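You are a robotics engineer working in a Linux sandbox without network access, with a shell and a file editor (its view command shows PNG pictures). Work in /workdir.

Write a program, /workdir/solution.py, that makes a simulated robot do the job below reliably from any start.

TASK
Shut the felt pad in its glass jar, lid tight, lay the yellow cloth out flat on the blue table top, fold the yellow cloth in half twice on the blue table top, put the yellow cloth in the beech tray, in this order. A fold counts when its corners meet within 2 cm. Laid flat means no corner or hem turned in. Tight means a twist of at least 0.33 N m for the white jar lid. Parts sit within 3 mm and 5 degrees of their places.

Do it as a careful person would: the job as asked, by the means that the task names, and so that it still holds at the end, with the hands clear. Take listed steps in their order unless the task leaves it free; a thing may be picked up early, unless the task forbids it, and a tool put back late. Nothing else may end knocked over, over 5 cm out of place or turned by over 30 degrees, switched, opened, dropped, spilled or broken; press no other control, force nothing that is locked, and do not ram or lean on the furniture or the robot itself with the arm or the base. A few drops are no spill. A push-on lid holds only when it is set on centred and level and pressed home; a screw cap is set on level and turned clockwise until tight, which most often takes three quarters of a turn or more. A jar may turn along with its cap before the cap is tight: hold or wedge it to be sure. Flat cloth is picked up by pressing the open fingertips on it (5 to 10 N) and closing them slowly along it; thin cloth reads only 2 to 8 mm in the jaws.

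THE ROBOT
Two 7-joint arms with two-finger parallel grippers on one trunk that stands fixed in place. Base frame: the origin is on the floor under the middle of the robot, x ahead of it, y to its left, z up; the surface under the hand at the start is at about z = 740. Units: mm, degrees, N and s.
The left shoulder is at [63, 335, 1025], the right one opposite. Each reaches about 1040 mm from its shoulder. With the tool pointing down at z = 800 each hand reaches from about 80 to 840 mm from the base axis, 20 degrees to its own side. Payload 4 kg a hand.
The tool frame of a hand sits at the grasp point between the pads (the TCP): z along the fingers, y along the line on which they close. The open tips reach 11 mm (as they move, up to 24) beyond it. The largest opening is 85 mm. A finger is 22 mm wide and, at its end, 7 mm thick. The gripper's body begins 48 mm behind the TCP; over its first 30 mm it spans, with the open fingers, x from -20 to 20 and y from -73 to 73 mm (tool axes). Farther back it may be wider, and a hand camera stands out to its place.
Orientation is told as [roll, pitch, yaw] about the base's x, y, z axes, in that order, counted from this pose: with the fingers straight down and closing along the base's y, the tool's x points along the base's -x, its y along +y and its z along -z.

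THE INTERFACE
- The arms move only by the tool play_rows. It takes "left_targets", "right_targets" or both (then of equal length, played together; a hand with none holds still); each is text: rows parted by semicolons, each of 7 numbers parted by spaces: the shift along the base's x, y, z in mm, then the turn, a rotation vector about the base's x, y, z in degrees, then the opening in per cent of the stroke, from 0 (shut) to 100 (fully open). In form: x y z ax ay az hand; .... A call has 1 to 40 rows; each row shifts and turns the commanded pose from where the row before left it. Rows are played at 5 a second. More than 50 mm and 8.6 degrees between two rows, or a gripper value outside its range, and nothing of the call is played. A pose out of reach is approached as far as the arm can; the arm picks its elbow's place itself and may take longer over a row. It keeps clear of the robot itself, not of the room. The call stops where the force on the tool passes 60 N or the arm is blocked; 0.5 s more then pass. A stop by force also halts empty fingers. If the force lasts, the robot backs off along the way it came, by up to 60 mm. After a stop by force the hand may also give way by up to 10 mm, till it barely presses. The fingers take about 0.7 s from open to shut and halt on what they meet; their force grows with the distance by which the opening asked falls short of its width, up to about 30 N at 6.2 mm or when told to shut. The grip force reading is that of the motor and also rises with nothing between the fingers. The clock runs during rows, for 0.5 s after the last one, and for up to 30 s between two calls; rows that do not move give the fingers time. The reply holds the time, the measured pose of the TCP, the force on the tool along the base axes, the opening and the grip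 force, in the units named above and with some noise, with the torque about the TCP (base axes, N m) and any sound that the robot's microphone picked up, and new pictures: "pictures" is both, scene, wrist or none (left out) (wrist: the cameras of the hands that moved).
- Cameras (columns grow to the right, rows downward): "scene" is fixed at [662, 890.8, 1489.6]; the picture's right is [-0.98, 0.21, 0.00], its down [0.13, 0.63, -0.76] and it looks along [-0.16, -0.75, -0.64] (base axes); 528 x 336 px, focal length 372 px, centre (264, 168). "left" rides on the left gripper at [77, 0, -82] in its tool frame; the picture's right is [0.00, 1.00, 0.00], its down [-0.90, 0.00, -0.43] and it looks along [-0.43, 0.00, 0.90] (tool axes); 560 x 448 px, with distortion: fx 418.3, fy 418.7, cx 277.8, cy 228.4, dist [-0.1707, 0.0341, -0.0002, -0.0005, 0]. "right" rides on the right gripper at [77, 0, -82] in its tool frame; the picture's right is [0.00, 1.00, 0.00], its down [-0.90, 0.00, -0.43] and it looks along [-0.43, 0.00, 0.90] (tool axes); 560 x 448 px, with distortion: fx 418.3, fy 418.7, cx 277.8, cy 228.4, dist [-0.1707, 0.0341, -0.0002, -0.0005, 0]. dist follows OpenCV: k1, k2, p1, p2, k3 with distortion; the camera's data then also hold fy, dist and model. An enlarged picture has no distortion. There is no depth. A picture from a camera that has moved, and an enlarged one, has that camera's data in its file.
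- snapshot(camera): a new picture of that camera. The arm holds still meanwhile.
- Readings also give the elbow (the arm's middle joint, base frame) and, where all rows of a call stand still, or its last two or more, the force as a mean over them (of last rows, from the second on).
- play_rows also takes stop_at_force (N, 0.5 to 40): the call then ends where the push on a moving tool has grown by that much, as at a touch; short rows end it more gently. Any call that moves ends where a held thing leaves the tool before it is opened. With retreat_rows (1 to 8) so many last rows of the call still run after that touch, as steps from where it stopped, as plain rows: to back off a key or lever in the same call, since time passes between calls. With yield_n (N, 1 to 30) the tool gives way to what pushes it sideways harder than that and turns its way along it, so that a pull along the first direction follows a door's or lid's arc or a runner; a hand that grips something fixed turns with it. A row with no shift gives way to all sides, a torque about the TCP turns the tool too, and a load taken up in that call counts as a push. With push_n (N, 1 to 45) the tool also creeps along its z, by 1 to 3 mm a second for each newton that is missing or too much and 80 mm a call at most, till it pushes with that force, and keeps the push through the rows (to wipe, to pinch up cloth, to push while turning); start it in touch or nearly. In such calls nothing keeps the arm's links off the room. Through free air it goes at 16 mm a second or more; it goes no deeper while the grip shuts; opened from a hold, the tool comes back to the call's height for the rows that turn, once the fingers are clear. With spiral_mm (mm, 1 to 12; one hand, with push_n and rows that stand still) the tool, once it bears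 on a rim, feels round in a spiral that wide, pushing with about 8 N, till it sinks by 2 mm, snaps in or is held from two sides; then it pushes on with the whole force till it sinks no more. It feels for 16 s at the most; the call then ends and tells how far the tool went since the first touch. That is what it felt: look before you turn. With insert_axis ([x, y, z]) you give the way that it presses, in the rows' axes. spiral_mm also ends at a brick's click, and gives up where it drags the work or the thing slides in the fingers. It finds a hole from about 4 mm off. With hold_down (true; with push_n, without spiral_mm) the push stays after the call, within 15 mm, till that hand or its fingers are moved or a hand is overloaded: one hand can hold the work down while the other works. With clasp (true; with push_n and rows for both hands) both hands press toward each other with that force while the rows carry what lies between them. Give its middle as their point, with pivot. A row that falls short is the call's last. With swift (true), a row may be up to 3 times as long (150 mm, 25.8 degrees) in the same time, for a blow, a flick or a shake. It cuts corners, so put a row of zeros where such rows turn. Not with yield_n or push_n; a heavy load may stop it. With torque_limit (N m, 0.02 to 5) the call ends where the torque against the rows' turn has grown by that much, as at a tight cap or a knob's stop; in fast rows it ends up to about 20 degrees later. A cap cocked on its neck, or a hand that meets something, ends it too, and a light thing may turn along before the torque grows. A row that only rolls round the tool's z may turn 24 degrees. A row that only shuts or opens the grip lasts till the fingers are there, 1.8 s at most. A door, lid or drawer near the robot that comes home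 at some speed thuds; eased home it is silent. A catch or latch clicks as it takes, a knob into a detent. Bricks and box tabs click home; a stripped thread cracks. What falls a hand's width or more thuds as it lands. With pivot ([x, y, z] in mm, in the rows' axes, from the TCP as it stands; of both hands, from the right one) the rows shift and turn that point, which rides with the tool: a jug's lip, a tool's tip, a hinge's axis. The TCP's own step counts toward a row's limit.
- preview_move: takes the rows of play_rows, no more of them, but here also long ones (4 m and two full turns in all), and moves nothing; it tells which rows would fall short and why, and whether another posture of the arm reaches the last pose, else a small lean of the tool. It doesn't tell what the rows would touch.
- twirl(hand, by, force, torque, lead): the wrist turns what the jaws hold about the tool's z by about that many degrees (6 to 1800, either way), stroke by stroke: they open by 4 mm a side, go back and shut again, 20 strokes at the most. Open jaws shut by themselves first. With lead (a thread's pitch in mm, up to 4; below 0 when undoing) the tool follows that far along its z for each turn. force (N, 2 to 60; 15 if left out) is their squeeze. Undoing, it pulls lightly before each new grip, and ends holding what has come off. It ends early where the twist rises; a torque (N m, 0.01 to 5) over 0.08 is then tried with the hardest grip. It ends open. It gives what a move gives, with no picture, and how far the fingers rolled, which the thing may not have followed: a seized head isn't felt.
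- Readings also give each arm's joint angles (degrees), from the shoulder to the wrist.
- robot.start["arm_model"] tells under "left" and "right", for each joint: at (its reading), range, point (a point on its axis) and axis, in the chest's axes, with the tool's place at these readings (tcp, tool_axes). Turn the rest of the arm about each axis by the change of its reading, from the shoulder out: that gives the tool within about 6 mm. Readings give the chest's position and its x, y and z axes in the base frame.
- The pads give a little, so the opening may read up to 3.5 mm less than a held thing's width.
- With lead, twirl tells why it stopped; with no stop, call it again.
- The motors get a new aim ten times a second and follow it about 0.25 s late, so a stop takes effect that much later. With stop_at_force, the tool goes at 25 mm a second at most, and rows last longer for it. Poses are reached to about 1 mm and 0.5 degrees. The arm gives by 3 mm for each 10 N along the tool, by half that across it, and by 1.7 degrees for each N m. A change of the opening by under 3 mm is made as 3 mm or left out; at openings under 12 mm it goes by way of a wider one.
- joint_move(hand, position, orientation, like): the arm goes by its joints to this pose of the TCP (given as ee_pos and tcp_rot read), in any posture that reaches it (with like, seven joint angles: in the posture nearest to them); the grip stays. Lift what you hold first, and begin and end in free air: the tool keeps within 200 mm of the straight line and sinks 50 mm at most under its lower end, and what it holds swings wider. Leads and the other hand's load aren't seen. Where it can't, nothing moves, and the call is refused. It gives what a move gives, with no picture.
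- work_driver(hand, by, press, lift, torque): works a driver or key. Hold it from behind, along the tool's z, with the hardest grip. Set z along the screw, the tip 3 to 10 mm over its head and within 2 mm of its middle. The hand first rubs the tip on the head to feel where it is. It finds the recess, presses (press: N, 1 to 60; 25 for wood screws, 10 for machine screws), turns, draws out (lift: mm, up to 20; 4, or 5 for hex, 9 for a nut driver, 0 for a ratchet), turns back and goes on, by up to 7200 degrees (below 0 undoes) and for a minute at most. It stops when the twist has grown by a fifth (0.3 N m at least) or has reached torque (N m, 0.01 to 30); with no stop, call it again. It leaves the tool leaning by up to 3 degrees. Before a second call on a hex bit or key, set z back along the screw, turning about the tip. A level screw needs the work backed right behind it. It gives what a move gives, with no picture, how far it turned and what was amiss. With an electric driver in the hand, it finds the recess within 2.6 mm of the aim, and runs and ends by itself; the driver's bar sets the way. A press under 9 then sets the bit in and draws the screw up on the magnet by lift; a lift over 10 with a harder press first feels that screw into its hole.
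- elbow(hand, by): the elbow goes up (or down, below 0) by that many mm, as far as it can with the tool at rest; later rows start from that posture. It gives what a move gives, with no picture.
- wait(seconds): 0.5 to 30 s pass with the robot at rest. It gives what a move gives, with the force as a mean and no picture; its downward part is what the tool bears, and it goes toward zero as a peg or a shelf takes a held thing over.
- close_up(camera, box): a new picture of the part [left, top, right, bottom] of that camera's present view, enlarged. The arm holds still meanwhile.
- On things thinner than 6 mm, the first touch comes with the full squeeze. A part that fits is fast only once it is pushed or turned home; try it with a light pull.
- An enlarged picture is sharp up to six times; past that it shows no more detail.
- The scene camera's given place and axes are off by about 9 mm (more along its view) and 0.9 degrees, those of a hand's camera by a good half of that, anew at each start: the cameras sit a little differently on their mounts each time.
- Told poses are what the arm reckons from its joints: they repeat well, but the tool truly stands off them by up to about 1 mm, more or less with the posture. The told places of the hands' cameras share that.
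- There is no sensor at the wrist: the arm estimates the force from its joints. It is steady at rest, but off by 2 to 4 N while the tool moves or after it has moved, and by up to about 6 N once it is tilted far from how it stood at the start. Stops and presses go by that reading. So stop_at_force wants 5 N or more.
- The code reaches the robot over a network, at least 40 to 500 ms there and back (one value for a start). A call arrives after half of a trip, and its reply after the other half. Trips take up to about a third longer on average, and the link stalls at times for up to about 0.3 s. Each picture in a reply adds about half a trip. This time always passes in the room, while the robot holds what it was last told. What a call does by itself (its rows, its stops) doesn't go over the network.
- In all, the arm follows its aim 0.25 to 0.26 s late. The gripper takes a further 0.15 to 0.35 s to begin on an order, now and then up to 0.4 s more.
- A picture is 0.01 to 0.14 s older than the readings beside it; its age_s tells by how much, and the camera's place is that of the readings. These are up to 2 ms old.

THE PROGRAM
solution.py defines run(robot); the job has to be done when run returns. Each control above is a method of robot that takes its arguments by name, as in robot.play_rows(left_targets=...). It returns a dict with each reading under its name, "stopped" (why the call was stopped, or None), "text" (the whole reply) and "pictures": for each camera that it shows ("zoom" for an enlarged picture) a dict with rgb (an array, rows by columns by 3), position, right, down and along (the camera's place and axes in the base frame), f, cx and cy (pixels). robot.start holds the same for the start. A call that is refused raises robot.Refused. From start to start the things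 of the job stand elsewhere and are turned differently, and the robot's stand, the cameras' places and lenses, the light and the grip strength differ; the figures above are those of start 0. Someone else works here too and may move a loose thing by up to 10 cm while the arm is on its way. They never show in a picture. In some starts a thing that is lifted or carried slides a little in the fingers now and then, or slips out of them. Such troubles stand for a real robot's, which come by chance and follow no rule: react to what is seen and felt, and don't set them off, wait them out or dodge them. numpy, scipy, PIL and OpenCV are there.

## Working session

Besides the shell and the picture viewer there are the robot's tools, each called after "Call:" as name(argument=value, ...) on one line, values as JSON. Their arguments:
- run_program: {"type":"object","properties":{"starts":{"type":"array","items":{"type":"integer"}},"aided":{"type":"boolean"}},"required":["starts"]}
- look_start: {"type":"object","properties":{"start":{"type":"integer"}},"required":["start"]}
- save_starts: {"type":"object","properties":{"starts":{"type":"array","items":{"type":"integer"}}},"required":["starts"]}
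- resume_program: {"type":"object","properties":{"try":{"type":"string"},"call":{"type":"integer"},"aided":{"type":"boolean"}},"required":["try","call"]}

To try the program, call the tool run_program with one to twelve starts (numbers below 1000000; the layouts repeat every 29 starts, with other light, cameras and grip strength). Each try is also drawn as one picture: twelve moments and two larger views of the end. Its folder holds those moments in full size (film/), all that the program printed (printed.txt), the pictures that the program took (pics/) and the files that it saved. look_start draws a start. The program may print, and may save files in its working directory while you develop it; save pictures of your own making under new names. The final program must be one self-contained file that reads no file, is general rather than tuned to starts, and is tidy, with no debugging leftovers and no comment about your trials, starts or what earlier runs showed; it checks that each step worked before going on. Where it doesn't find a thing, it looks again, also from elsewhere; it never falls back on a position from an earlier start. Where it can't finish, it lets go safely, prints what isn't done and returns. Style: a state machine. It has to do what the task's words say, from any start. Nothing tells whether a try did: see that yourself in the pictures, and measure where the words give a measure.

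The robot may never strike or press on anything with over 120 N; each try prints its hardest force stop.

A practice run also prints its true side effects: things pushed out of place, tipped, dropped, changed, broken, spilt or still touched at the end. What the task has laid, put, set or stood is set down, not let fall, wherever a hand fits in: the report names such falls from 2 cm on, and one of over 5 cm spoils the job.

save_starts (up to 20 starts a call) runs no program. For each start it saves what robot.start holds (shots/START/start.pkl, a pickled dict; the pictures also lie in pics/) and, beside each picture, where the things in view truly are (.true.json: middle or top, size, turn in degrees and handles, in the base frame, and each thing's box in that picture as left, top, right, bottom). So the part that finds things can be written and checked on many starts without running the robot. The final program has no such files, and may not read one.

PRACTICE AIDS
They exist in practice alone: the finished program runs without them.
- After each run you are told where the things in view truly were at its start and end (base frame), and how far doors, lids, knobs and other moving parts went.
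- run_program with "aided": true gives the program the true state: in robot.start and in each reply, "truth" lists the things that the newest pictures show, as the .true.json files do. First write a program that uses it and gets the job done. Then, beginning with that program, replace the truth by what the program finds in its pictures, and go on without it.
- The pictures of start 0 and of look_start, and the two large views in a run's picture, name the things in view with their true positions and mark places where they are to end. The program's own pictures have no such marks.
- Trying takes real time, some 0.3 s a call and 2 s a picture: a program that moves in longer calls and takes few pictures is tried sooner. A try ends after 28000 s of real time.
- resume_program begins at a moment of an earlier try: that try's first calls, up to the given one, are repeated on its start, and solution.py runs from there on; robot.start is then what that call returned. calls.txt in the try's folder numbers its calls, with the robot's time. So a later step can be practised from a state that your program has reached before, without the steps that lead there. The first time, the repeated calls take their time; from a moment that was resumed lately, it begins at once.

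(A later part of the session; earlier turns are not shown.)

```bash
cd /workdir && wc -l src/*.py && cat src/a_base.py
```

```text
   412 src/a_base.py
   141 src/b_view.py
   115 src/c_shape.py
   313 src/d_plan.py
   138 src/dev.py
   190 src/e_cell.py
   105 src/exp1.py
    98 src/exp2.py
    32 src/exp3.py
     6 src/exp4.py
     8 src/exp5.py
    19 src/exp6.py
    16 src/exp7.py
    24 src/exp8.py
    27 src/exp9.py
    32 src/explib.py
    55 src/explib4.py
   277 src/f_jar.py
   284 src/g_cloth.py
   139 src/h_job.py
     1 src/p.py
  2432 total
"""Shut the pad in its jar, lay the cloth flat, fold it twice and put it in the tray."""
import heapq
import itertools
from dataclasses import dataclass, field, replace
from functools import cached_property, lru_cache

import cv2
import numpy as np
from scipy import ndimage
from scipy.optimize import least_squares
from scipy.spatial.distance import cdist
from scipy.spatial.transform import Rotation

SIDES = ("left", "right")
OTHER = {"left": "right", "right": "left"}
SHOULDER = {"left": np.array([63.0, 335.0, 1025.0]), "right": np.array([63.0, -335.0, 1025.0])}
UPPER_ARM, FOREARM, WRIST = 420.8, 314.3, 309.5
STROKE = 85.0
TOP = 740.0
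TRAVEL = TOP + 150.0
CAMERA = np.array([77.0, 0.0, -82.0])
UP = np.array([0.0, 0.0, 1.0])
DOWN = [0.0, 0.0, -1.0]
BLUE_TINTS = np.array([-0.28, -0.38])
TRAY_RIM, TRAY_FLOOR, TRAY_HALF = TOP + 35.0, TOP + 6.0, np.array([130.0, 125.0])
TOP_HALF = np.array([500.0, 232.0])
CLOTH = np.array([376.0, 347.0])

# Balls (x, y, z, radius) in the tool frame that enclose a hand and its camera.
HAND = np.array([[0, 0, 8, 16], [0, 45, -55, 28], [0, -45, -55, 28], [0, 0, -125, 42], [-38, 0, -105, 24],
                 [80, 0, -100, 24], [55, 22, -155, 30], [55, -22, -155, 30], [0, 0, -220, 46],
                 [0, 0, -WRIST, 52]], float)
RADII = np.concatenate([HAND[:, 3], [76.0], np.full(9, 60.0)])  # with those round the shoulder and the links
STAND = np.array([165.0, 470.0, 890.0])  # the front, the ends and the top of the plate that the arms stand on
POST = 45.0  # the room to be left round the robot's middle


class Trouble(Exception):
    """A step did not work; the state machine decides how to go on."""


# ---------------------------------------------------------------- geometry

def norm(v):
    return float(np.linalg.norm(v))


def unit(v):
    return np.asarray(v, float) / max(norm(v), 1e-9)


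def wrap(angle):
    return (angle + 180.0) % 360.0 - 180.0


def bearing(v):
    return float(np.degrees(np.arctan2(v[1], v[0])))


def ray(angle):
    return np.array([np.cos(np.radians(angle)), np.sin(np.radians(angle))])


def left_of(v):
    return np.array([-v[1], v[0]])


def turned(v, angle):
    c, s = ray(angle)
    return c * np.asarray(v) + s * left_of(v)


def at(xy, z):
    return np.array([xy[0], xy[1], z], float)


def tip_length(gap):
    """How far the fingertips stand beyond the TCP at this opening."""
    return float(np.interp(gap, [0, 25, 40, 58, 72, 85], [24, 23.4, 22, 19, 15.5, 11]))


def leaning(lean):
    return cv2.Rodrigues(np.radians([lean[1], -lean[0], 0.0]))[0]


@lru_cache(maxsize=50000)
def tool_axes(heading, *lean):
    c, s = ray(heading)
    return leaning(lean) @ np.array([[c, s, 0.0], [s, -c, 0.0], [0.0, 0.0, -1.0]])


@dataclass
class Pose:
    """TCP place, bearing of the camera side, the way (degrees) that the fingers lean from straight down,
    and how much the pose is disliked where there is a choice."""
    p: np.ndarray
    heading: float
    lean: np.ndarray = (0.0, 0.0)
    cost: float = 0.0

    def __post_init__(self):
        self.p, self.lean = np.array(self.p, float), np.array(self.lean, float)

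    @property
    def axes(self):
        return tool_axes(float(self.heading), *self.lean.tolist())

    @staticmethod
    def of(p, axes):
        z = axes[:, 2]
        lean = np.degrees(np.arctan2(norm(z[:2]), -z[2])) * unit(z[:2])
        return Pose(p, bearing((leaning(lean).T @ axes)[:, 0]), lean)

    def shifted(self, d):
        return replace(self, p=self.p + d)

    def raised(self, dz):
        return self.shifted(UP * dz)

    def carrying(self, local):
        """The pose that puts this point of the tool, and not the TCP, at the place."""
        return self.shifted(-self.axes @ local)


def read_pose(reply, side):
    turn = Rotation.from_euler("xyz", reply[side + "_tcp_rot"], degrees=True).as_matrix()
    return Pose.of(reply[side + "_ee_pos"], turn @ np.diag([-1.0, 1.0, -1.0]))


def azimuth(side, p):
    return bearing(np.asarray(p)[:2] - SHOULDER[side][:2])


def spin(side, pose):
    return wrap(pose.heading - azimuth(side, pose.p))


def turn_about(a, b, axis):
    return np.degrees(np.arctan2((np.cross(a, b) * axis).sum(-1), (a * b).sum(-1)))


def units(vectors):
    return vectors / np.maximum(np.linalg.norm(vectors, axis=-1, keepdims=True), 1e-9)


def postures(side, poses):
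    """For each pose, with the elbow up: whether the arm reaches it, its joint angles, and balls that enclose it."""
    p, axes = np.array([pose.p for pose in poses]), np.array([pose.axes for pose in poses])
    span = p - WRIST * axes[:, :, 2] - SHOULDER[side]
    d = np.linalg.norm(span, axis=1, keepdims=True)
    along = np.clip((UPPER_ARM ** 2 - FOREARM ** 2 + d * d) / (2 * d), 0.0, UPPER_ARM)
    upper = span / d * along + units(UP - span * span[:, 2:] / d ** 2) * np.sqrt(UPPER_ARM ** 2 - along ** 2)
    fore = units(span - upper)
    hinge = units(np.cross(UP, span))
    bend = units(np.cross(fore, axes[:, :, 2]))
    bend[(bend * hinge).sum(1) < -0.3] *= -1.0
    mirror = 1.0 if side == "left" else -1.0
    joints = np.column_stack([
        -mirror * np.degrees(np.arctan2(span[:, 1], span[:, 0])), turn_about(UP, upper, hinge), np.zeros(len(p)),
        turn_about(upper, fore, hinge), mirror * turn_about(hinge, bend, fore), turn_about(fore, axes[:, :, 2], bend),
        mirror * turn_about(-bend, axes[:, :, 1], axes[:, :, 2])])
    reached = (d[:, 0] > 255.0) & (d[:, 0] < 722.0) & (np.abs(joints[:, [0, 5, 6]]) < [125.0, 110.0, 160.0]).all(1)
    links = [SHOULDER[side] + upper * part for part in (0.0, 0.2, 0.4, 0.6, 0.8, 1.0)]
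    links += [SHOULDER[side] + upper + (span - upper) * part for part in (0.2, 0.4, 0.6, 0.8)]
    centres = np.concatenate([p[:, None] + np.einsum("nij,kj->nki", axes, HAND[:, :3]), np.stack(links, 1)], 1)
    return reached, joints, centres


def arm_gaps(left, right, tips=True):
    """The gap between the two arms, for each pairing of their sets of balls; with or without the fingertips."""
    apart = cdist(left.reshape(-1, 3), right.reshape(-1, 3)).reshape(len(left), len(RADII), len(right), len(RADII))
    skip = 0 if tips else 1
    return (apart - RADII[:, None, None] - RADII)[:, skip:, :, skip:].min(axis=(1, 3))


@dataclass
class Patch:
    """A level rectangle with the axes u and v."""
    centre: np.ndarray
    u: np.ndarray
    half: np.ndarray

    @property
    def v(self):
        return left_of(self.u)

    def point(self, u, v):
        return self.centre + u * self.u + v * self.v

    @property
    def corners(self):
        return np.array([self.point(*self.half * signs) for signs in ((-1, -1), (1, -1), (1, 1), (-1, 1))])

    def local(self, xy):
        return (np.asarray(xy, float)[..., :2] - self.centre) @ np.array([self.u, self.v]).T

    def margin(self, xy):
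        """How far inside of the edges the outermost of these points lies."""
        return float((self.half - np.abs(self.local(xy))).min())

    def grid(self, step, border=0.0):
        """Places all over it, in columns along u and rows along v."""
        u, v = np.meshgrid(*(np.arange(-size, size + 1e-6, step) for size in self.half + border))
        return self.centre + u[..., None] * self.u + v[..., None] * self.v

    @staticmethod
    def around(points):
        """The smallest one round the points, with u along its longer side."""
        centre, size, angle = cv2.minAreaRect(np.asarray(points, np.float32))
        return Patch(np.array(centre), ray(angle + 90.0 * (size[0] < size[1])), np.array([max(size), min(size)]) / 2)


@dataclass
class Table(Patch):
    """The blue top: u runs along it to the right, v away from the robot, where a wall stands behind it.
    What the hands have to keep off is given as upright cylinders: x, y, top, radius."""
    things: np.ndarray = field(default_factory=lambda: np.zeros((0, 4)))

    @staticmethod
    def around(points):
        top = Patch.around(points)
        return Table(top.centre, top.u if top.v @ top.centre > 0 else -top.u, top.half)

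    def room(self, centres, radii):
        """For each set of balls, its distance from the nearest of the things."""
        if not len(self.things):
            return np.full(len(centres), np.inf)
        beside = cdist(centres.reshape(-1, 3)[:, :2], self.things[:, :2]).reshape(*centres.shape[:2], -1) - self.things[:, 3]
        above = centres[:, :, 2:] - self.things[:, 2]
        return (np.hypot(np.maximum(beside, 0.0), np.maximum(above, 0.0)) - radii[:, None]).min(axis=(1, 2))

    def possible(self, side, poses, gap=0.0):
        """Those of the poses that the arm reaches without touching anything, the cheapest first, and the balls for each."""
        if not poses:
            return [], []
        reached, joints, balls = postures(side, poses)
        off_wall = (self.local(balls)[:, :, 1] + RADII).max(1) < self.half[1] + 6.0
        off_top = (balls[:, 1:, 2] - RADII[1:]).min(1) > TOP + 2.0
        off_stand = ((np.dstack([balls[:, :, 0], np.abs(balls[:, :, 1]), balls[:, :, 2]]) - STAND).max(2) > RADII).all(1)
        off_post = (np.linalg.norm(balls[:, :, :2], axis=2) > RADII + POST).all(1)
        kept = np.flatnonzero(reached & off_wall & off_top & off_stand & off_post)
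        if not len(kept):
            return [], []
        fingers = np.array([[0.0, k * (gap / 2 + out), tip_length(gap) - back] for k in (-1, 1) for out, back in ((2, 9), (10, 36))])
        centres = np.array([poses[i].p + fingers @ poses[i].axes.T for i in kept])
        room = self.room(np.concatenate([centres, balls[kept, 1:len(HAND)]], 1),
                         np.concatenate([[10.0, 15.0, 10.0, 15.0], HAND[1:, 3]]))
        costs = np.maximum(0.0, 20.0 - room) + np.maximum(0.0, 38.0 - joints[kept, 3])
        found = [(replace(poses[i], cost=poses[i].cost + cost), i) for i, cost, free in zip(kept, costs, room) if free > 1.0]
        found.sort(key=lambda item: item[0].cost)
        return [pose for pose, _ in found], balls[[i for _, i in found]]

    def rest(self, side):
        """Where an arm waits, out to its own side."""
        out = 1.0 if side == "left" else -1.0
        way = out * (25.0 + 1.3 * max(0.0, out * bearing(self.v)))
        return Pose(at(SHOULDER[side][:2] + 390.0 * ray(way), 1060.0), way)

    def first(self, side, poses, gap=0.0):
        """The cheapest possible one of the poses, with the other arm at rest; or None."""
        poses, balls = self.possible(side, list(poses), gap)
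        resting = postures(OTHER[side], [self.rest(OTHER[side])])[2]
        return next((pose for pose, arm in zip(poses, balls) if arm_gaps(arm[None], resting)[0, 0] > 20.0), None)

    def clear(self, side, pose):
        """The pose taken up and back to where the hand can travel and turn."""
        back = max(0.0, self.local(pose.p)[1] - self.half[1] + 150.0)
        pose = pose.shifted(at(-back * self.v, max(0.0, TRAVEL - pose.p[2])))
        span = pose.p - WRIST * pose.axes[:, 2] - SHOULDER[side]
        return pose.shifted(at(-unit(span[:2]) * 1.2 * max(0.0, norm(span) - 712.0), 0.0))

    def way(self, side, start, goal, gap=STROKE):
        """The steps from one pose to another by way of free air."""
        return [Step(self.clear(side, start)), Step(self.clear(side, goal), gap), Step(goal)]

    def choose(self, offers, gap=0.0, apart=12.0):
        """Of the poses on offer for one or both hands, the cheapest possible that keep the arms apart; or None."""
        if len(offers) == 1:
            found = {side: self.first(side, poses, gap) for side, poses in offers.items()}
            return found if all(found.values()) else None
        found = {side: self.possible(side, poses, gap) for side, poses in offers.items()}
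        if not all(poses for poses, _ in found.values()):
            return None
        (left, left_balls), (right, right_balls) = ((found[side][0][:24], found[side][1][:24]) for side in SIDES)
        gaps = arm_gaps(left_balls, right_balls)
        cost = np.add.outer([pose.cost for pose in left], [pose.cost for pose in right])
        cost = cost + 0.6 * np.clip(apart + 30.0 - gaps, 0.0, None) + 1e6 * (gaps < apart)
        i, j = np.unravel_index(cost.argmin(), cost.shape)
        return None if cost[i, j] >= 1e6 else {"left": left[i], "right": right[j]}


# ---------------------------------------------------------------- motion

@dataclass
class Step:
    """A straight stretch of a hand's way. No pose: stand still. No gap: keep the grip."""
    pose: Pose = None
    gap: float = None
    speed: float = 230.0
    rows: int = 1
    ramp: bool = False


def rows_between(start, goal, swing, first_gap, last_gap, count):
    """Rows of shift, turn and opening (mm) from one pose to another, the heading changing by `swing`."""
    rows, axes = [], start.axes
    for part in np.arange(1, count + 1) / count:
        tool = Pose(goal.p, start.heading + swing * part, start.lean + (goal.lean - start.lean) * part).axes
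        rows.append([*(goal.p - start.p) / count, *Rotation.from_matrix(tool @ axes.T).as_rotvec(degrees=True),
                     first_gap + (last_gap - first_gap) * part])
        axes = tool
    return rows


def targets(rows, part):
    """A part of each hand's rows as the robot takes them."""
    def text(row):
        return " ".join(f"{x:.3f}" for x in (*row[:6], np.clip(100.0 * row[6] / STROKE, 0.0, 100.0)))

    return {side + "_targets": "; ".join(map(text, rows[side][part])) for side in rows}


class Arms:
    """Plays ways of one or both hands as rows, and keeps the newest readings."""

    def __init__(self, robot):
        self.robot = robot
        self.reply = robot.start
        self.asked = {side: STROKE for side in SIDES}

    def pose(self, side):
        return read_pose(self.reply, side)

    def gap(self, side):
        return self.reply[side + "_finger_gap"]

    def force(self, side):
        return np.array(self.reply[side + "_contact_force"], float)

    def call(self, control, **arguments):
        try:
            reply = getattr(self.robot, control)(**arguments)
        except self.robot.Refused as refusal:
            raise Trouble(f"{control} was refused: {refusal}")
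        if "left_ee_pos" in reply:
            self.reply = reply
        return reply

    def play(self, ways, pictures="none", **options):
        """Plays lists of steps, side by side; returns why the robot stopped early, or None."""
        rows = self._rows(ways)
        self.asked.update({side: rows[side][-1][-1] for side in ways})
        total = len(next(iter(rows.values())))
        for first in range(0, total, 40):
            reply = self.call("play_rows", pictures=pictures if first + 40 >= total else "none",
                              **targets(rows, slice(first, first + 40)), **options)
            if reply["stopped"]:
                return reply["stopped"]
        return None

    def can_play(self, ways):
        """Asks the robot whether its arms could go these ways from where they stand."""
        try:
            return "fall short" not in self.call("preview_move", **targets(self._rows(ways, coarse=True), slice(40)))["text"]
        except Trouble:
            return False

    def _rows(self, ways, coarse=False):
        now = {side: (self.pose(side), self._spin(side), self.asked[side]) for side in ways}
        rows = {side: [] for side in ways}
        for steps in itertools.zip_longest(*ways.values(), fillvalue=Step()):
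            stretches, count = {}, 1
            for side, step in zip(ways, steps):
                start, start_spin, gap = now[side]
                goal = step.pose or start
                now[side] = (goal, spin(side, goal) if step.pose else start_spin, gap if step.gap is None else step.gap)
                swing = wrap(azimuth(side, goal.p) - azimuth(side, start.p)) + now[side][1] - start_spin
                turn = np.hypot(swing, norm(goal.lean - start.lean))
                wanted = turn / 45.0 if coarse else max(step.rows, norm(goal.p - start.p) / (step.speed / 5), turn / 7.6)
                count = max(count, int(np.ceil(wanted - 1e-6)))
                stretches[side] = (start, goal, swing, gap if step.ramp else now[side][2], now[side][2])
            for side in ways:
                rows[side] += rows_between(*stretches[side], count)
        return rows

    def _spin(self, side):
        """The hand's heading from its arm's azimuth, counted on the side that the last joint stands on."""
        pose = self.pose(side)
        joint = self.reply[side + "_joint angles"][6] * (-1.0 if side == "left" else 1.0)
        return joint + wrap(spin(side, pose) - joint)

    def go(self, ways, tolerance=6.0, **options):
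        """Plays the ways through free air and makes sure that the hands got to their ends."""
        stopped = self.play(ways, **options)
        goals = {side: [step for step in way if step.pose][-1:] for side, way in ways.items()}
        goals = {side: way for side, way in goals.items() if way}
        if not stopped and self._miss(goals) > tolerance:
            stopped = self.play(goals, **options)
        if stopped or self._miss(goals) > tolerance:
            raise Trouble(stopped or "a hand fell short of its aim")

    def _miss(self, goals):
        misses = [max(norm(way[0].pose.p - self.pose(side).p),
                      np.degrees(Rotation.from_matrix(way[0].pose.axes @ self.pose(side).axes.T).magnitude()))
                  for side, way in goals.items()]
        return max(misses, default=0.0)

    def swing(self, side, pose):
        """Goes to a pose in free air by the joints, ending with the elbow up."""
        angles = Rotation.from_matrix(pose.axes @ np.diag([-1.0, 1.0, -1.0])).as_euler("xyz", degrees=True)
        self.call("joint_move", hand=side, position=pose.p.round(1).tolist(), orientation=angles.round(2).tolist(),
                  like=postures(side, [pose])[1][0].round(1).tolist())
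```

```bash
cd /workdir && cat src/d_plan.py
```

```text
# ---------------------------------------------------------------- planning a lay

PINCH = 50.0  # the opening with which the fingers are set on the cloth
GATHER = 18.0  # how far the hand follows the outer finger in, so that the inner one stands still
HEM = 57.0  # the cloth between its edge and the inner finger
SCOOP = 35.0  # how much of the folded cloth the fingers scoop up
TRAIL = 145.0  # how far behind the hand the point lies that drawn cloth turns about
ROLL, CREST = 12.0, 100.0
LEANS = [(a, b) for a in range(-72, 73, 12) for b in range(-60, 61, 12) if np.hypot(a, b) < 74]


@dataclass
class Pinch(Pose):
    """Open fingertips on the cloth: the way that they gather it, how far the hand follows, the place where they
    end up holding it, that point of the tool, and the corner's `loose` and `roll`."""
    closing: np.ndarray = None
    gather: float = 0.0
    point: np.ndarray = None
    tip: np.ndarray = None
    loose: bool = False
    roll: float = 0.0

    def gathered(self, pose, gap):
        """Where the hand that stands at `pose` is to be when its fingers have closed to `gap`."""
        tips = pose.p + pose.axes @ [self.tip[0], 0.0, tip_length(PINCH)] + at(self.closing * self.gather, 0.0)
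        return Pose(tips, pose.heading, pose.lean + self.closing * self.roll).carrying([self.tip[0], 0.0, tip_length(gap)])


def pinch_offers(corner, outline, sense, fussy):
    """Ways to pinch the cloth at a corner, with the camera to one side (sense 1 or -1) of the closing line.
    The hand leans only across that line, so that both fingertips touch."""
    slides = sorted(itertools.product(range(0, 61, 6), range(0, 31, 6)), key=norm)
    gather = GATHER * (corner.outer > -PINCH / 2)
    offers = []
    for angle in corner.angle + np.array([0.0] if corner.exact else [0.0, 15.0, -15.0, 30.0, -30.0, 45.0, -45.0, 67.0, -67.0, 90.0]):
        c, s = ray(angle)
        closing = c * corner.inward + s * corner.along
        first = corner.point + corner.along * (corner.inset + abs(s) * PINCH / 2) + corner.inward * (corner.outer + abs(c) * PINCH / 2)
        spots = (first + a * corner.along + b * corner.inward for a, b in slides)
        spot = next((p for p in spots if corner.exact or min(outline.depth(p + k * closing * PINCH / 2) for k in (-1, 1)) > 2.0), None)
        if spot is None:
            continue
        heading = bearing(closing) + 90.0 * sense
        for tilt in np.arange(-48.0, 49.0, 8.0):
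            edge = -11.0 * np.sign(tilt)
            cost = 0.5 * abs(tilt) + fussy * abs(angle - corner.angle) + 0.5 * norm(spot - first)
            pinch = Pinch(at(spot, TOP + 1.0), heading, ray(heading) * tilt + closing * corner.roll / 2, cost, closing, gather,
                          spot + closing * gather, np.array([edge, 0.0, tip_length(0.0)]), corner.loose, corner.roll)
            offers.append(pinch.carrying([edge, 0.0, tip_length(PINCH)]))
    return offers


def pinches(table, corners, outline, fussy):
    """All the sets of pinches, by hand, with which one or two corners can be taken."""
    offers = [{sense: pinch_offers(corner, outline, sense, fussy) for sense in (1, -1)} for corner in corners]
    found = (table.choose({side: offer[sense] for side, offer, sense in zip(sides, offers, senses)}, PINCH)
             for sides in itertools.permutations(SIDES, len(corners))
             for senses in itertools.product((1, -1), repeat=len(corners)))
    return [holds for holds in found if holds]


def cost_of(poses):
    return sum(pose.cost for pose in poses.values())


@dataclass
class Lane:
    """Where cloth is laid: the hands start above `start` and go along `way`; its trailing edge ends at `edge`."""
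    start: np.ndarray
    edge: np.ndarray
    way: np.ndarray
    over_edge: bool
    cost: float


@dataclass
class Lay:
    """What is to be done with the cloth: it is `length` long, `head` of it in the fingers or ahead of them, and `width`
    wide, and is to lie on the `floor` within `area`; the hands may first pull it taut, `span` apart at the most."""
    area: Patch
    length: float
    width: float
    head: float = HEM
    span: float = 0.0
    fussy: float = 1.0
    glide: float = 34.0
    back: float = 0.0
    smooth: float = 0.0
    ahead: float = 0.0

    @property
    def tail(self):
        return self.length - self.head

    def lanes(self, table):
        area = self.area
        for angle in np.arange(0.0, 360.0, 22.5):
            way = turned(area.u, angle)
            over_edge = bool(way @ table.v > 0.99)
            for drag in (0.0,) if over_edge else (90.0, 50.0, 20.0):
                length = self.length + drag
                slack = area.half - (np.abs(ray(angle)) * length + np.abs(ray(angle + 90.0)) * self.width) / 2
                if slack.min() < 0.0:
                    continue
                for u, v in itertools.product(*(np.linspace(-s, s, 1 + 2 * int(np.ceil(s / 70))) for s in slack)):
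                    edge = area.point(u, v) - way * (length / 2 - drag)
                    back = table.local(edge)[1] + table.half[1] + 22.0 if over_edge else drag or 115.0
                    cost = (0.0 if over_edge else 50.0 - 0.3 * drag) + 8.0 * (np.abs([u, v]) >= slack).sum()
                    yield Lane(edge - way * back, edge, way, over_edge, cost + 0.01 * np.hypot(u, v))


@dataclass
class Carry:
    """Cloth in one or both hands. The line between them is to be turned by `turn`, and made `spread` times as long."""
    table: Table
    holds: dict
    turn: float
    spread: float = 1.0

    @property
    def middle(self):
        return np.mean([hold.point for hold in self.holds.values()], axis=0)

    @property
    def span(self):
        return 2.0 * norm(next(iter(self.holds.values())).point - self.middle)

    def points(self, middle, short=0.0):
        """The places of the hands round a middle, with `short` degrees of the turn still to come."""
        return {side: middle + turned(hold.point - self.middle, self.turn - short) * self.spread
                for side, hold in self.holds.items()}

    def poses(self, points, z, short=0.0, opening=0.0):
        """Poses that hold the cloth at these points. With an opening, they are to let go there: the fingertips'
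        lowest corner is at z, and either finger has that much room."""
        offers, touching = {}, opening > 0.0
        for side, hold in self.holds.items():
            heading = hold.heading + self.turn - short
            first = hold.lean @ ray(hold.heading)
            offers[side] = []
            for a, b in LEANS:
                cost = 0.5 * abs(a) + 0.2 * abs(a - first) + (1.5 if touching else 0.7) * abs(b)
                pose = Pose(at(points[side], z), heading, turned(np.array([a, b], float), heading), cost)
                rise = 11.0 * abs(pose.axes[2, 0]) + hold.tip[0] * pose.axes[2, 0] + 8.0 * abs(pose.axes[2, 1])
                offers[side].append(pose.carrying(hold.tip - pose.axes[2] * rise * touching))
        return self.table.choose(offers, 2.0 * opening)

    def route(self, marks):
        """Poses for each of the marks, or None if one is out of reach or a wrist would have to unwind on the way."""
        found = []
        for mark in marks:
            poses = self.poses(*mark)
            if not poses or found and any(abs(spin(side, poses[side]) - spin(side, found[-1][side])) > 150.0
                                          for side in poses):
                return None
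            found.append(poses)
        return found

    def lift(self, hub, lay):
        """Up from the top and round, till the cloth hangs free over the hub."""
        height = lay.tail + 70.0
        parts = np.linspace(0.0, 1.0, 2 + int(abs(self.turn) / 30.0 + 1.0))
        return self.route((self.points(self.middle + (hub - self.middle) * part, short),
                           TOP + 60.0 + (height - 60.0) * min(1.0, 1.6 * part), short)
                          for part, short in zip(parts, self.turn * (1.0 - parts)))

    def run(self, lane, lay):
        """From hanging free, down along the lane to the floor. The cloth's end brushes the floor first, or its edge."""
        if lane.over_edge:
            hang = min(200.0, lay.tail - 50.0)
            marks = [(lane.start, hang), (lane.start + lane.way * 0.85 * hang, lay.glide + 6.0)]
        else:
            marks = [(lane.start, lay.tail + 12.0), (lane.start + lane.way * 60.0, lay.tail - 18.0)]
        marks = [(lane.start, lay.tail + 70.0), *marks, (lane.edge + lane.way * (lay.tail - (20.0 if lay.glide < 40 else 10.0)), lay.glide)]
        landing = (self.points(lane.edge + lane.way * (lay.tail - lay.back)), TOP + 5.0, 0.0, PINCH)
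        return self.route([(self.points(xy), TOP + z) for xy, z in marks] + [landing])


def strain(side, xy):
    """Roughly how many degrees the hand has to lean to get there."""
    return max(0.0, norm(xy - SHOULDER[side][:2]) - 660.0) / 5.0


@dataclass
class Plan:
    lay: Lay
    carry: Carry
    lane: Lane
    hub: np.ndarray
    lift: list
    run: list
    cost: float


def plans_to_lay(table, zone, outline, corners, lay, after=None):
    """Ways to take the cloth by the corners and lay it, the cheapest first. `after` tells what a lane costs later on.
    A held hem comes out flat only if it lands the same side up as it lay, which is what sets the turn."""
    spots = zone.grid(30.0, -110.0).reshape(-1, 2)
    lanes, queue, lifts, count = list(lay.lanes(table)), [], {}, itertools.count()
    for holds in pinches(table, corners, outline, lay.fussy):
        points = [hold.point for hold in holds.values()]
        body = corners[0].inward if len(points) == 1 else left_of(unit(points[1] - points[0]))
        bodies = [body * np.sign(body @ (outline.middle - points[0]))] if next(iter(holds.values())).gather else [body, -body]
        hub = min(spots, key=lambda xy: max(norm(xy - SHOULDER[side][:2]) for side in holds) + 0.3 * norm(xy - zone.centre))
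        for lane, body in itertools.product(lanes, bodies):
            carry = Carry(table, holds, wrap(bearing(-lane.way) - bearing(body)))
            wide = replace(carry, spread=max(1.0, lay.span / max(carry.span, 1.0)))
            strains = [strain(side, xy) for middle in (lane.start, lane.edge + lane.way * lay.tail)
                       for side, xy in wide.points(middle).items()]
            if max(strains) < 75.0 and (len(points) == 1 or abs(carry.turn) < 140.0):
                cost = cost_of(holds) + lane.cost + 0.5 * sum(strains) + abs(carry.turn) / 9.0
                queue.append((cost, next(count), Plan(lay, carry, lane, hub, None, None, cost), wide))
    heapq.heapify(queue)
    for _ in range(400):
        if not queue:
            break
        ready = [item for item in queue if item[2].run]
        if len(ready) > 14:
            queue.remove(min(ready))
            heapq.heapify(queue)
            yield min(ready)[2]
            continue
        _, _, plan, wide = heapq.heappop(queue)
        if plan.run:
            yield plan
            continue
        key = (id(plan.carry.holds), round(plan.carry.turn))
        if key not in lifts:
            lifts[key] = wide.poses(wide.points(plan.hub), TOP + lay.tail + 70.0) and plan.carry.lift(plan.hub, lay)
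        plan.lift = lifts[key]
        plan.run = plan.lift and wide.run(plan.lane, lay)
        if plan.run and all(abs(spin(side, pose) - spin(side, plan.lift[-1][side])) < 150.0 for side, pose in plan.run[0].items()):
            plan.cost += 0.5 * cost_of(plan.run[-1]) + (after(plan.lane) if after else 0.0)
            heapq.heappush(queue, (plan.cost, next(count), plan, wide))
    yield from (plan for _, _, plan, _ in sorted(queue) if plan.run)


def middle_line(corners, k, crease=None):
    """The two ends of the line that halves the k-th side of a rectangle and the opposite one, to be pinched astride.
    If the cloth has a crease toward some way, its layers are loose at the other end."""
    ends = [(corners[i] + corners[(i + 1) % 4]) / 2 for i in (k, (k + 2) % 4)]
    along = unit(ends[1] - ends[0])
    return [Corner(end, way, left_of(along), inset=11.0, outer=-PINCH / 2, exact=True, loose=crease is not None and way @ crease > 0.0)
            for end, way in zip(ends, (along, -along))]


def plans_to_fold(table, zone, tray, outline, k, crease):
    """Ways to halve the k-th side of the cloth, the cheapest first, with a look ahead to the next step: the pinch for
    the second fold, or if there is a crease already, the way into the tray."""
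    corners, costs = outline.corners(), {}
    lengths = sides_of(corners)
    length, width = lengths[[k, k - 2]].mean() / 2, lengths[[k - 1, k - 3]].mean()

    def next_pinch(lane):
        key = tuple(np.round(np.concatenate([lane.edge / 30.0, lane.way * 10.0])))
        if key not in costs:
            strip = Patch(lane.edge + lane.way * length / 2, left_of(lane.way), np.array([width, length]) / 2).corners
            costs[key] = min(map(cost_of, pinches(table, middle_line(strip, 0), Outline(strip), 3.0)), default=500.0)
        return costs[key]

    def next_tow(lane):
        return min((tow.cost for tow in tows(tray, lane.edge + lane.way * (length - SCOOP), lane.way, length)), default=500.0)

    lay = Lay(zone, length, width, head=PINCH / 2)
    return plans_to_lay(table, zone, outline, middle_line(corners, k, crease), lay, next_pinch if crease is None else next_tow)


@dataclass
class Tow:
    """The places of a hand that draws the folded cloth over a rim into the tray, and by how much the cloth has turned at each."""
    places: np.ndarray
    turns: np.ndarray
    cost: float


def tows(tray, hitch, crease, length):
    """The ways into the tray, for cloth that is held at `hitch` and trails `length` back from its crease."""
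    for way, run_in in itertools.product((tray.u, tray.v, -tray.u, -tray.v), (45.0, 110.0, 170.0)):
        rim, goal = tray.centre - way * TRAY_HALF.mean(), tray.centre + way * (length / 2 - SCOOP + 5.0)
        entry = rim - way * run_in
        if (hitch - rim) @ way > -20.0 or unit(entry - hitch) @ crease < -0.3 or (entry - hitch) @ way < -20.0:
            continue
        legs = [np.linspace(a, b, 2 + int(norm(b - a) / 45.0))[1:] for a, b in ((hitch, entry), (entry, goal))]
        rear, turns = hitch - crease * TRAIL, []
        for xy in np.vstack(legs):
            rear = xy - unit(xy - rear) * TRAIL
            turns.append(wrap(bearing(xy - rear) - bearing(crease)))
        skew = wrap(bearing(way) - bearing(crease) - turns[len(legs[0]) + int(run_in / 45.0) - 1])
        if abs(skew) < 35.0:
            yield Tow(np.vstack(legs), np.array(turns), 0.4 * np.abs(np.diff(turns, prepend=0.0)).sum() + abs(skew))


def routes_to_stow(table, tray, outline, crease):
    """Pinches at the middle of the last crease, with routes into the tray and the way that the cloth then points; the
    cheapest first. The cloth never hangs free, for then its inner layer would slide out."""
    corners, found = outline.corners(), []
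    k = min(range(4), key=lambda k: side_corners(corners, k)[0].inward @ crease)
    ends, length = side_corners(corners, k), sides_of(corners)[[k - 1, k - 3]].mean()
    middle = replace(ends[0], point=(ends[0].point + ends[1].point) / 2, inset=0.0, outer=SCOOP - PINCH, exact=True, roll=ROLL)
    for holds in pinches(table, [middle], outline, 1.0):
        (side, hold), = holds.items()
        for tow in tows(tray, hold.point, -hold.closing, length):
            carry = Carry(table, holds, tow.turns[-1])
            to_go = np.linalg.norm(tow.places - tow.places[-1], axis=1)
            heights = [min(np.interp(tray.margin(xy), [-120.0, -45.0], [24.0, CREST]), np.interp(far, [0.0, 150.0], [40.0, CREST]))
                       if tray.margin(xy) < 0.0 else np.interp(far, [0.0, 150.0], [40.0, CREST]) for xy, far in zip(tow.places, to_go)]
            marks = [({side: xy}, TOP + z, carry.turn - turn) for xy, z, turn in zip(tow.places, heights, tow.turns)]
            route = carry.route([({side: hold.point}, TOP + 20.0, carry.turn), *marks[:-1], (marks[-1][0], TRAY_FLOOR + 7.0, 0.0, 34.0)])
            if route:
                found.append((hold.cost + tow.cost + np.mean([cost_of(poses) for poses in route]), holds, route, turned(-hold.closing, carry.turn)))
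    return [item[1:] for item in sorted(found, key=lambda item: item[0])]
```

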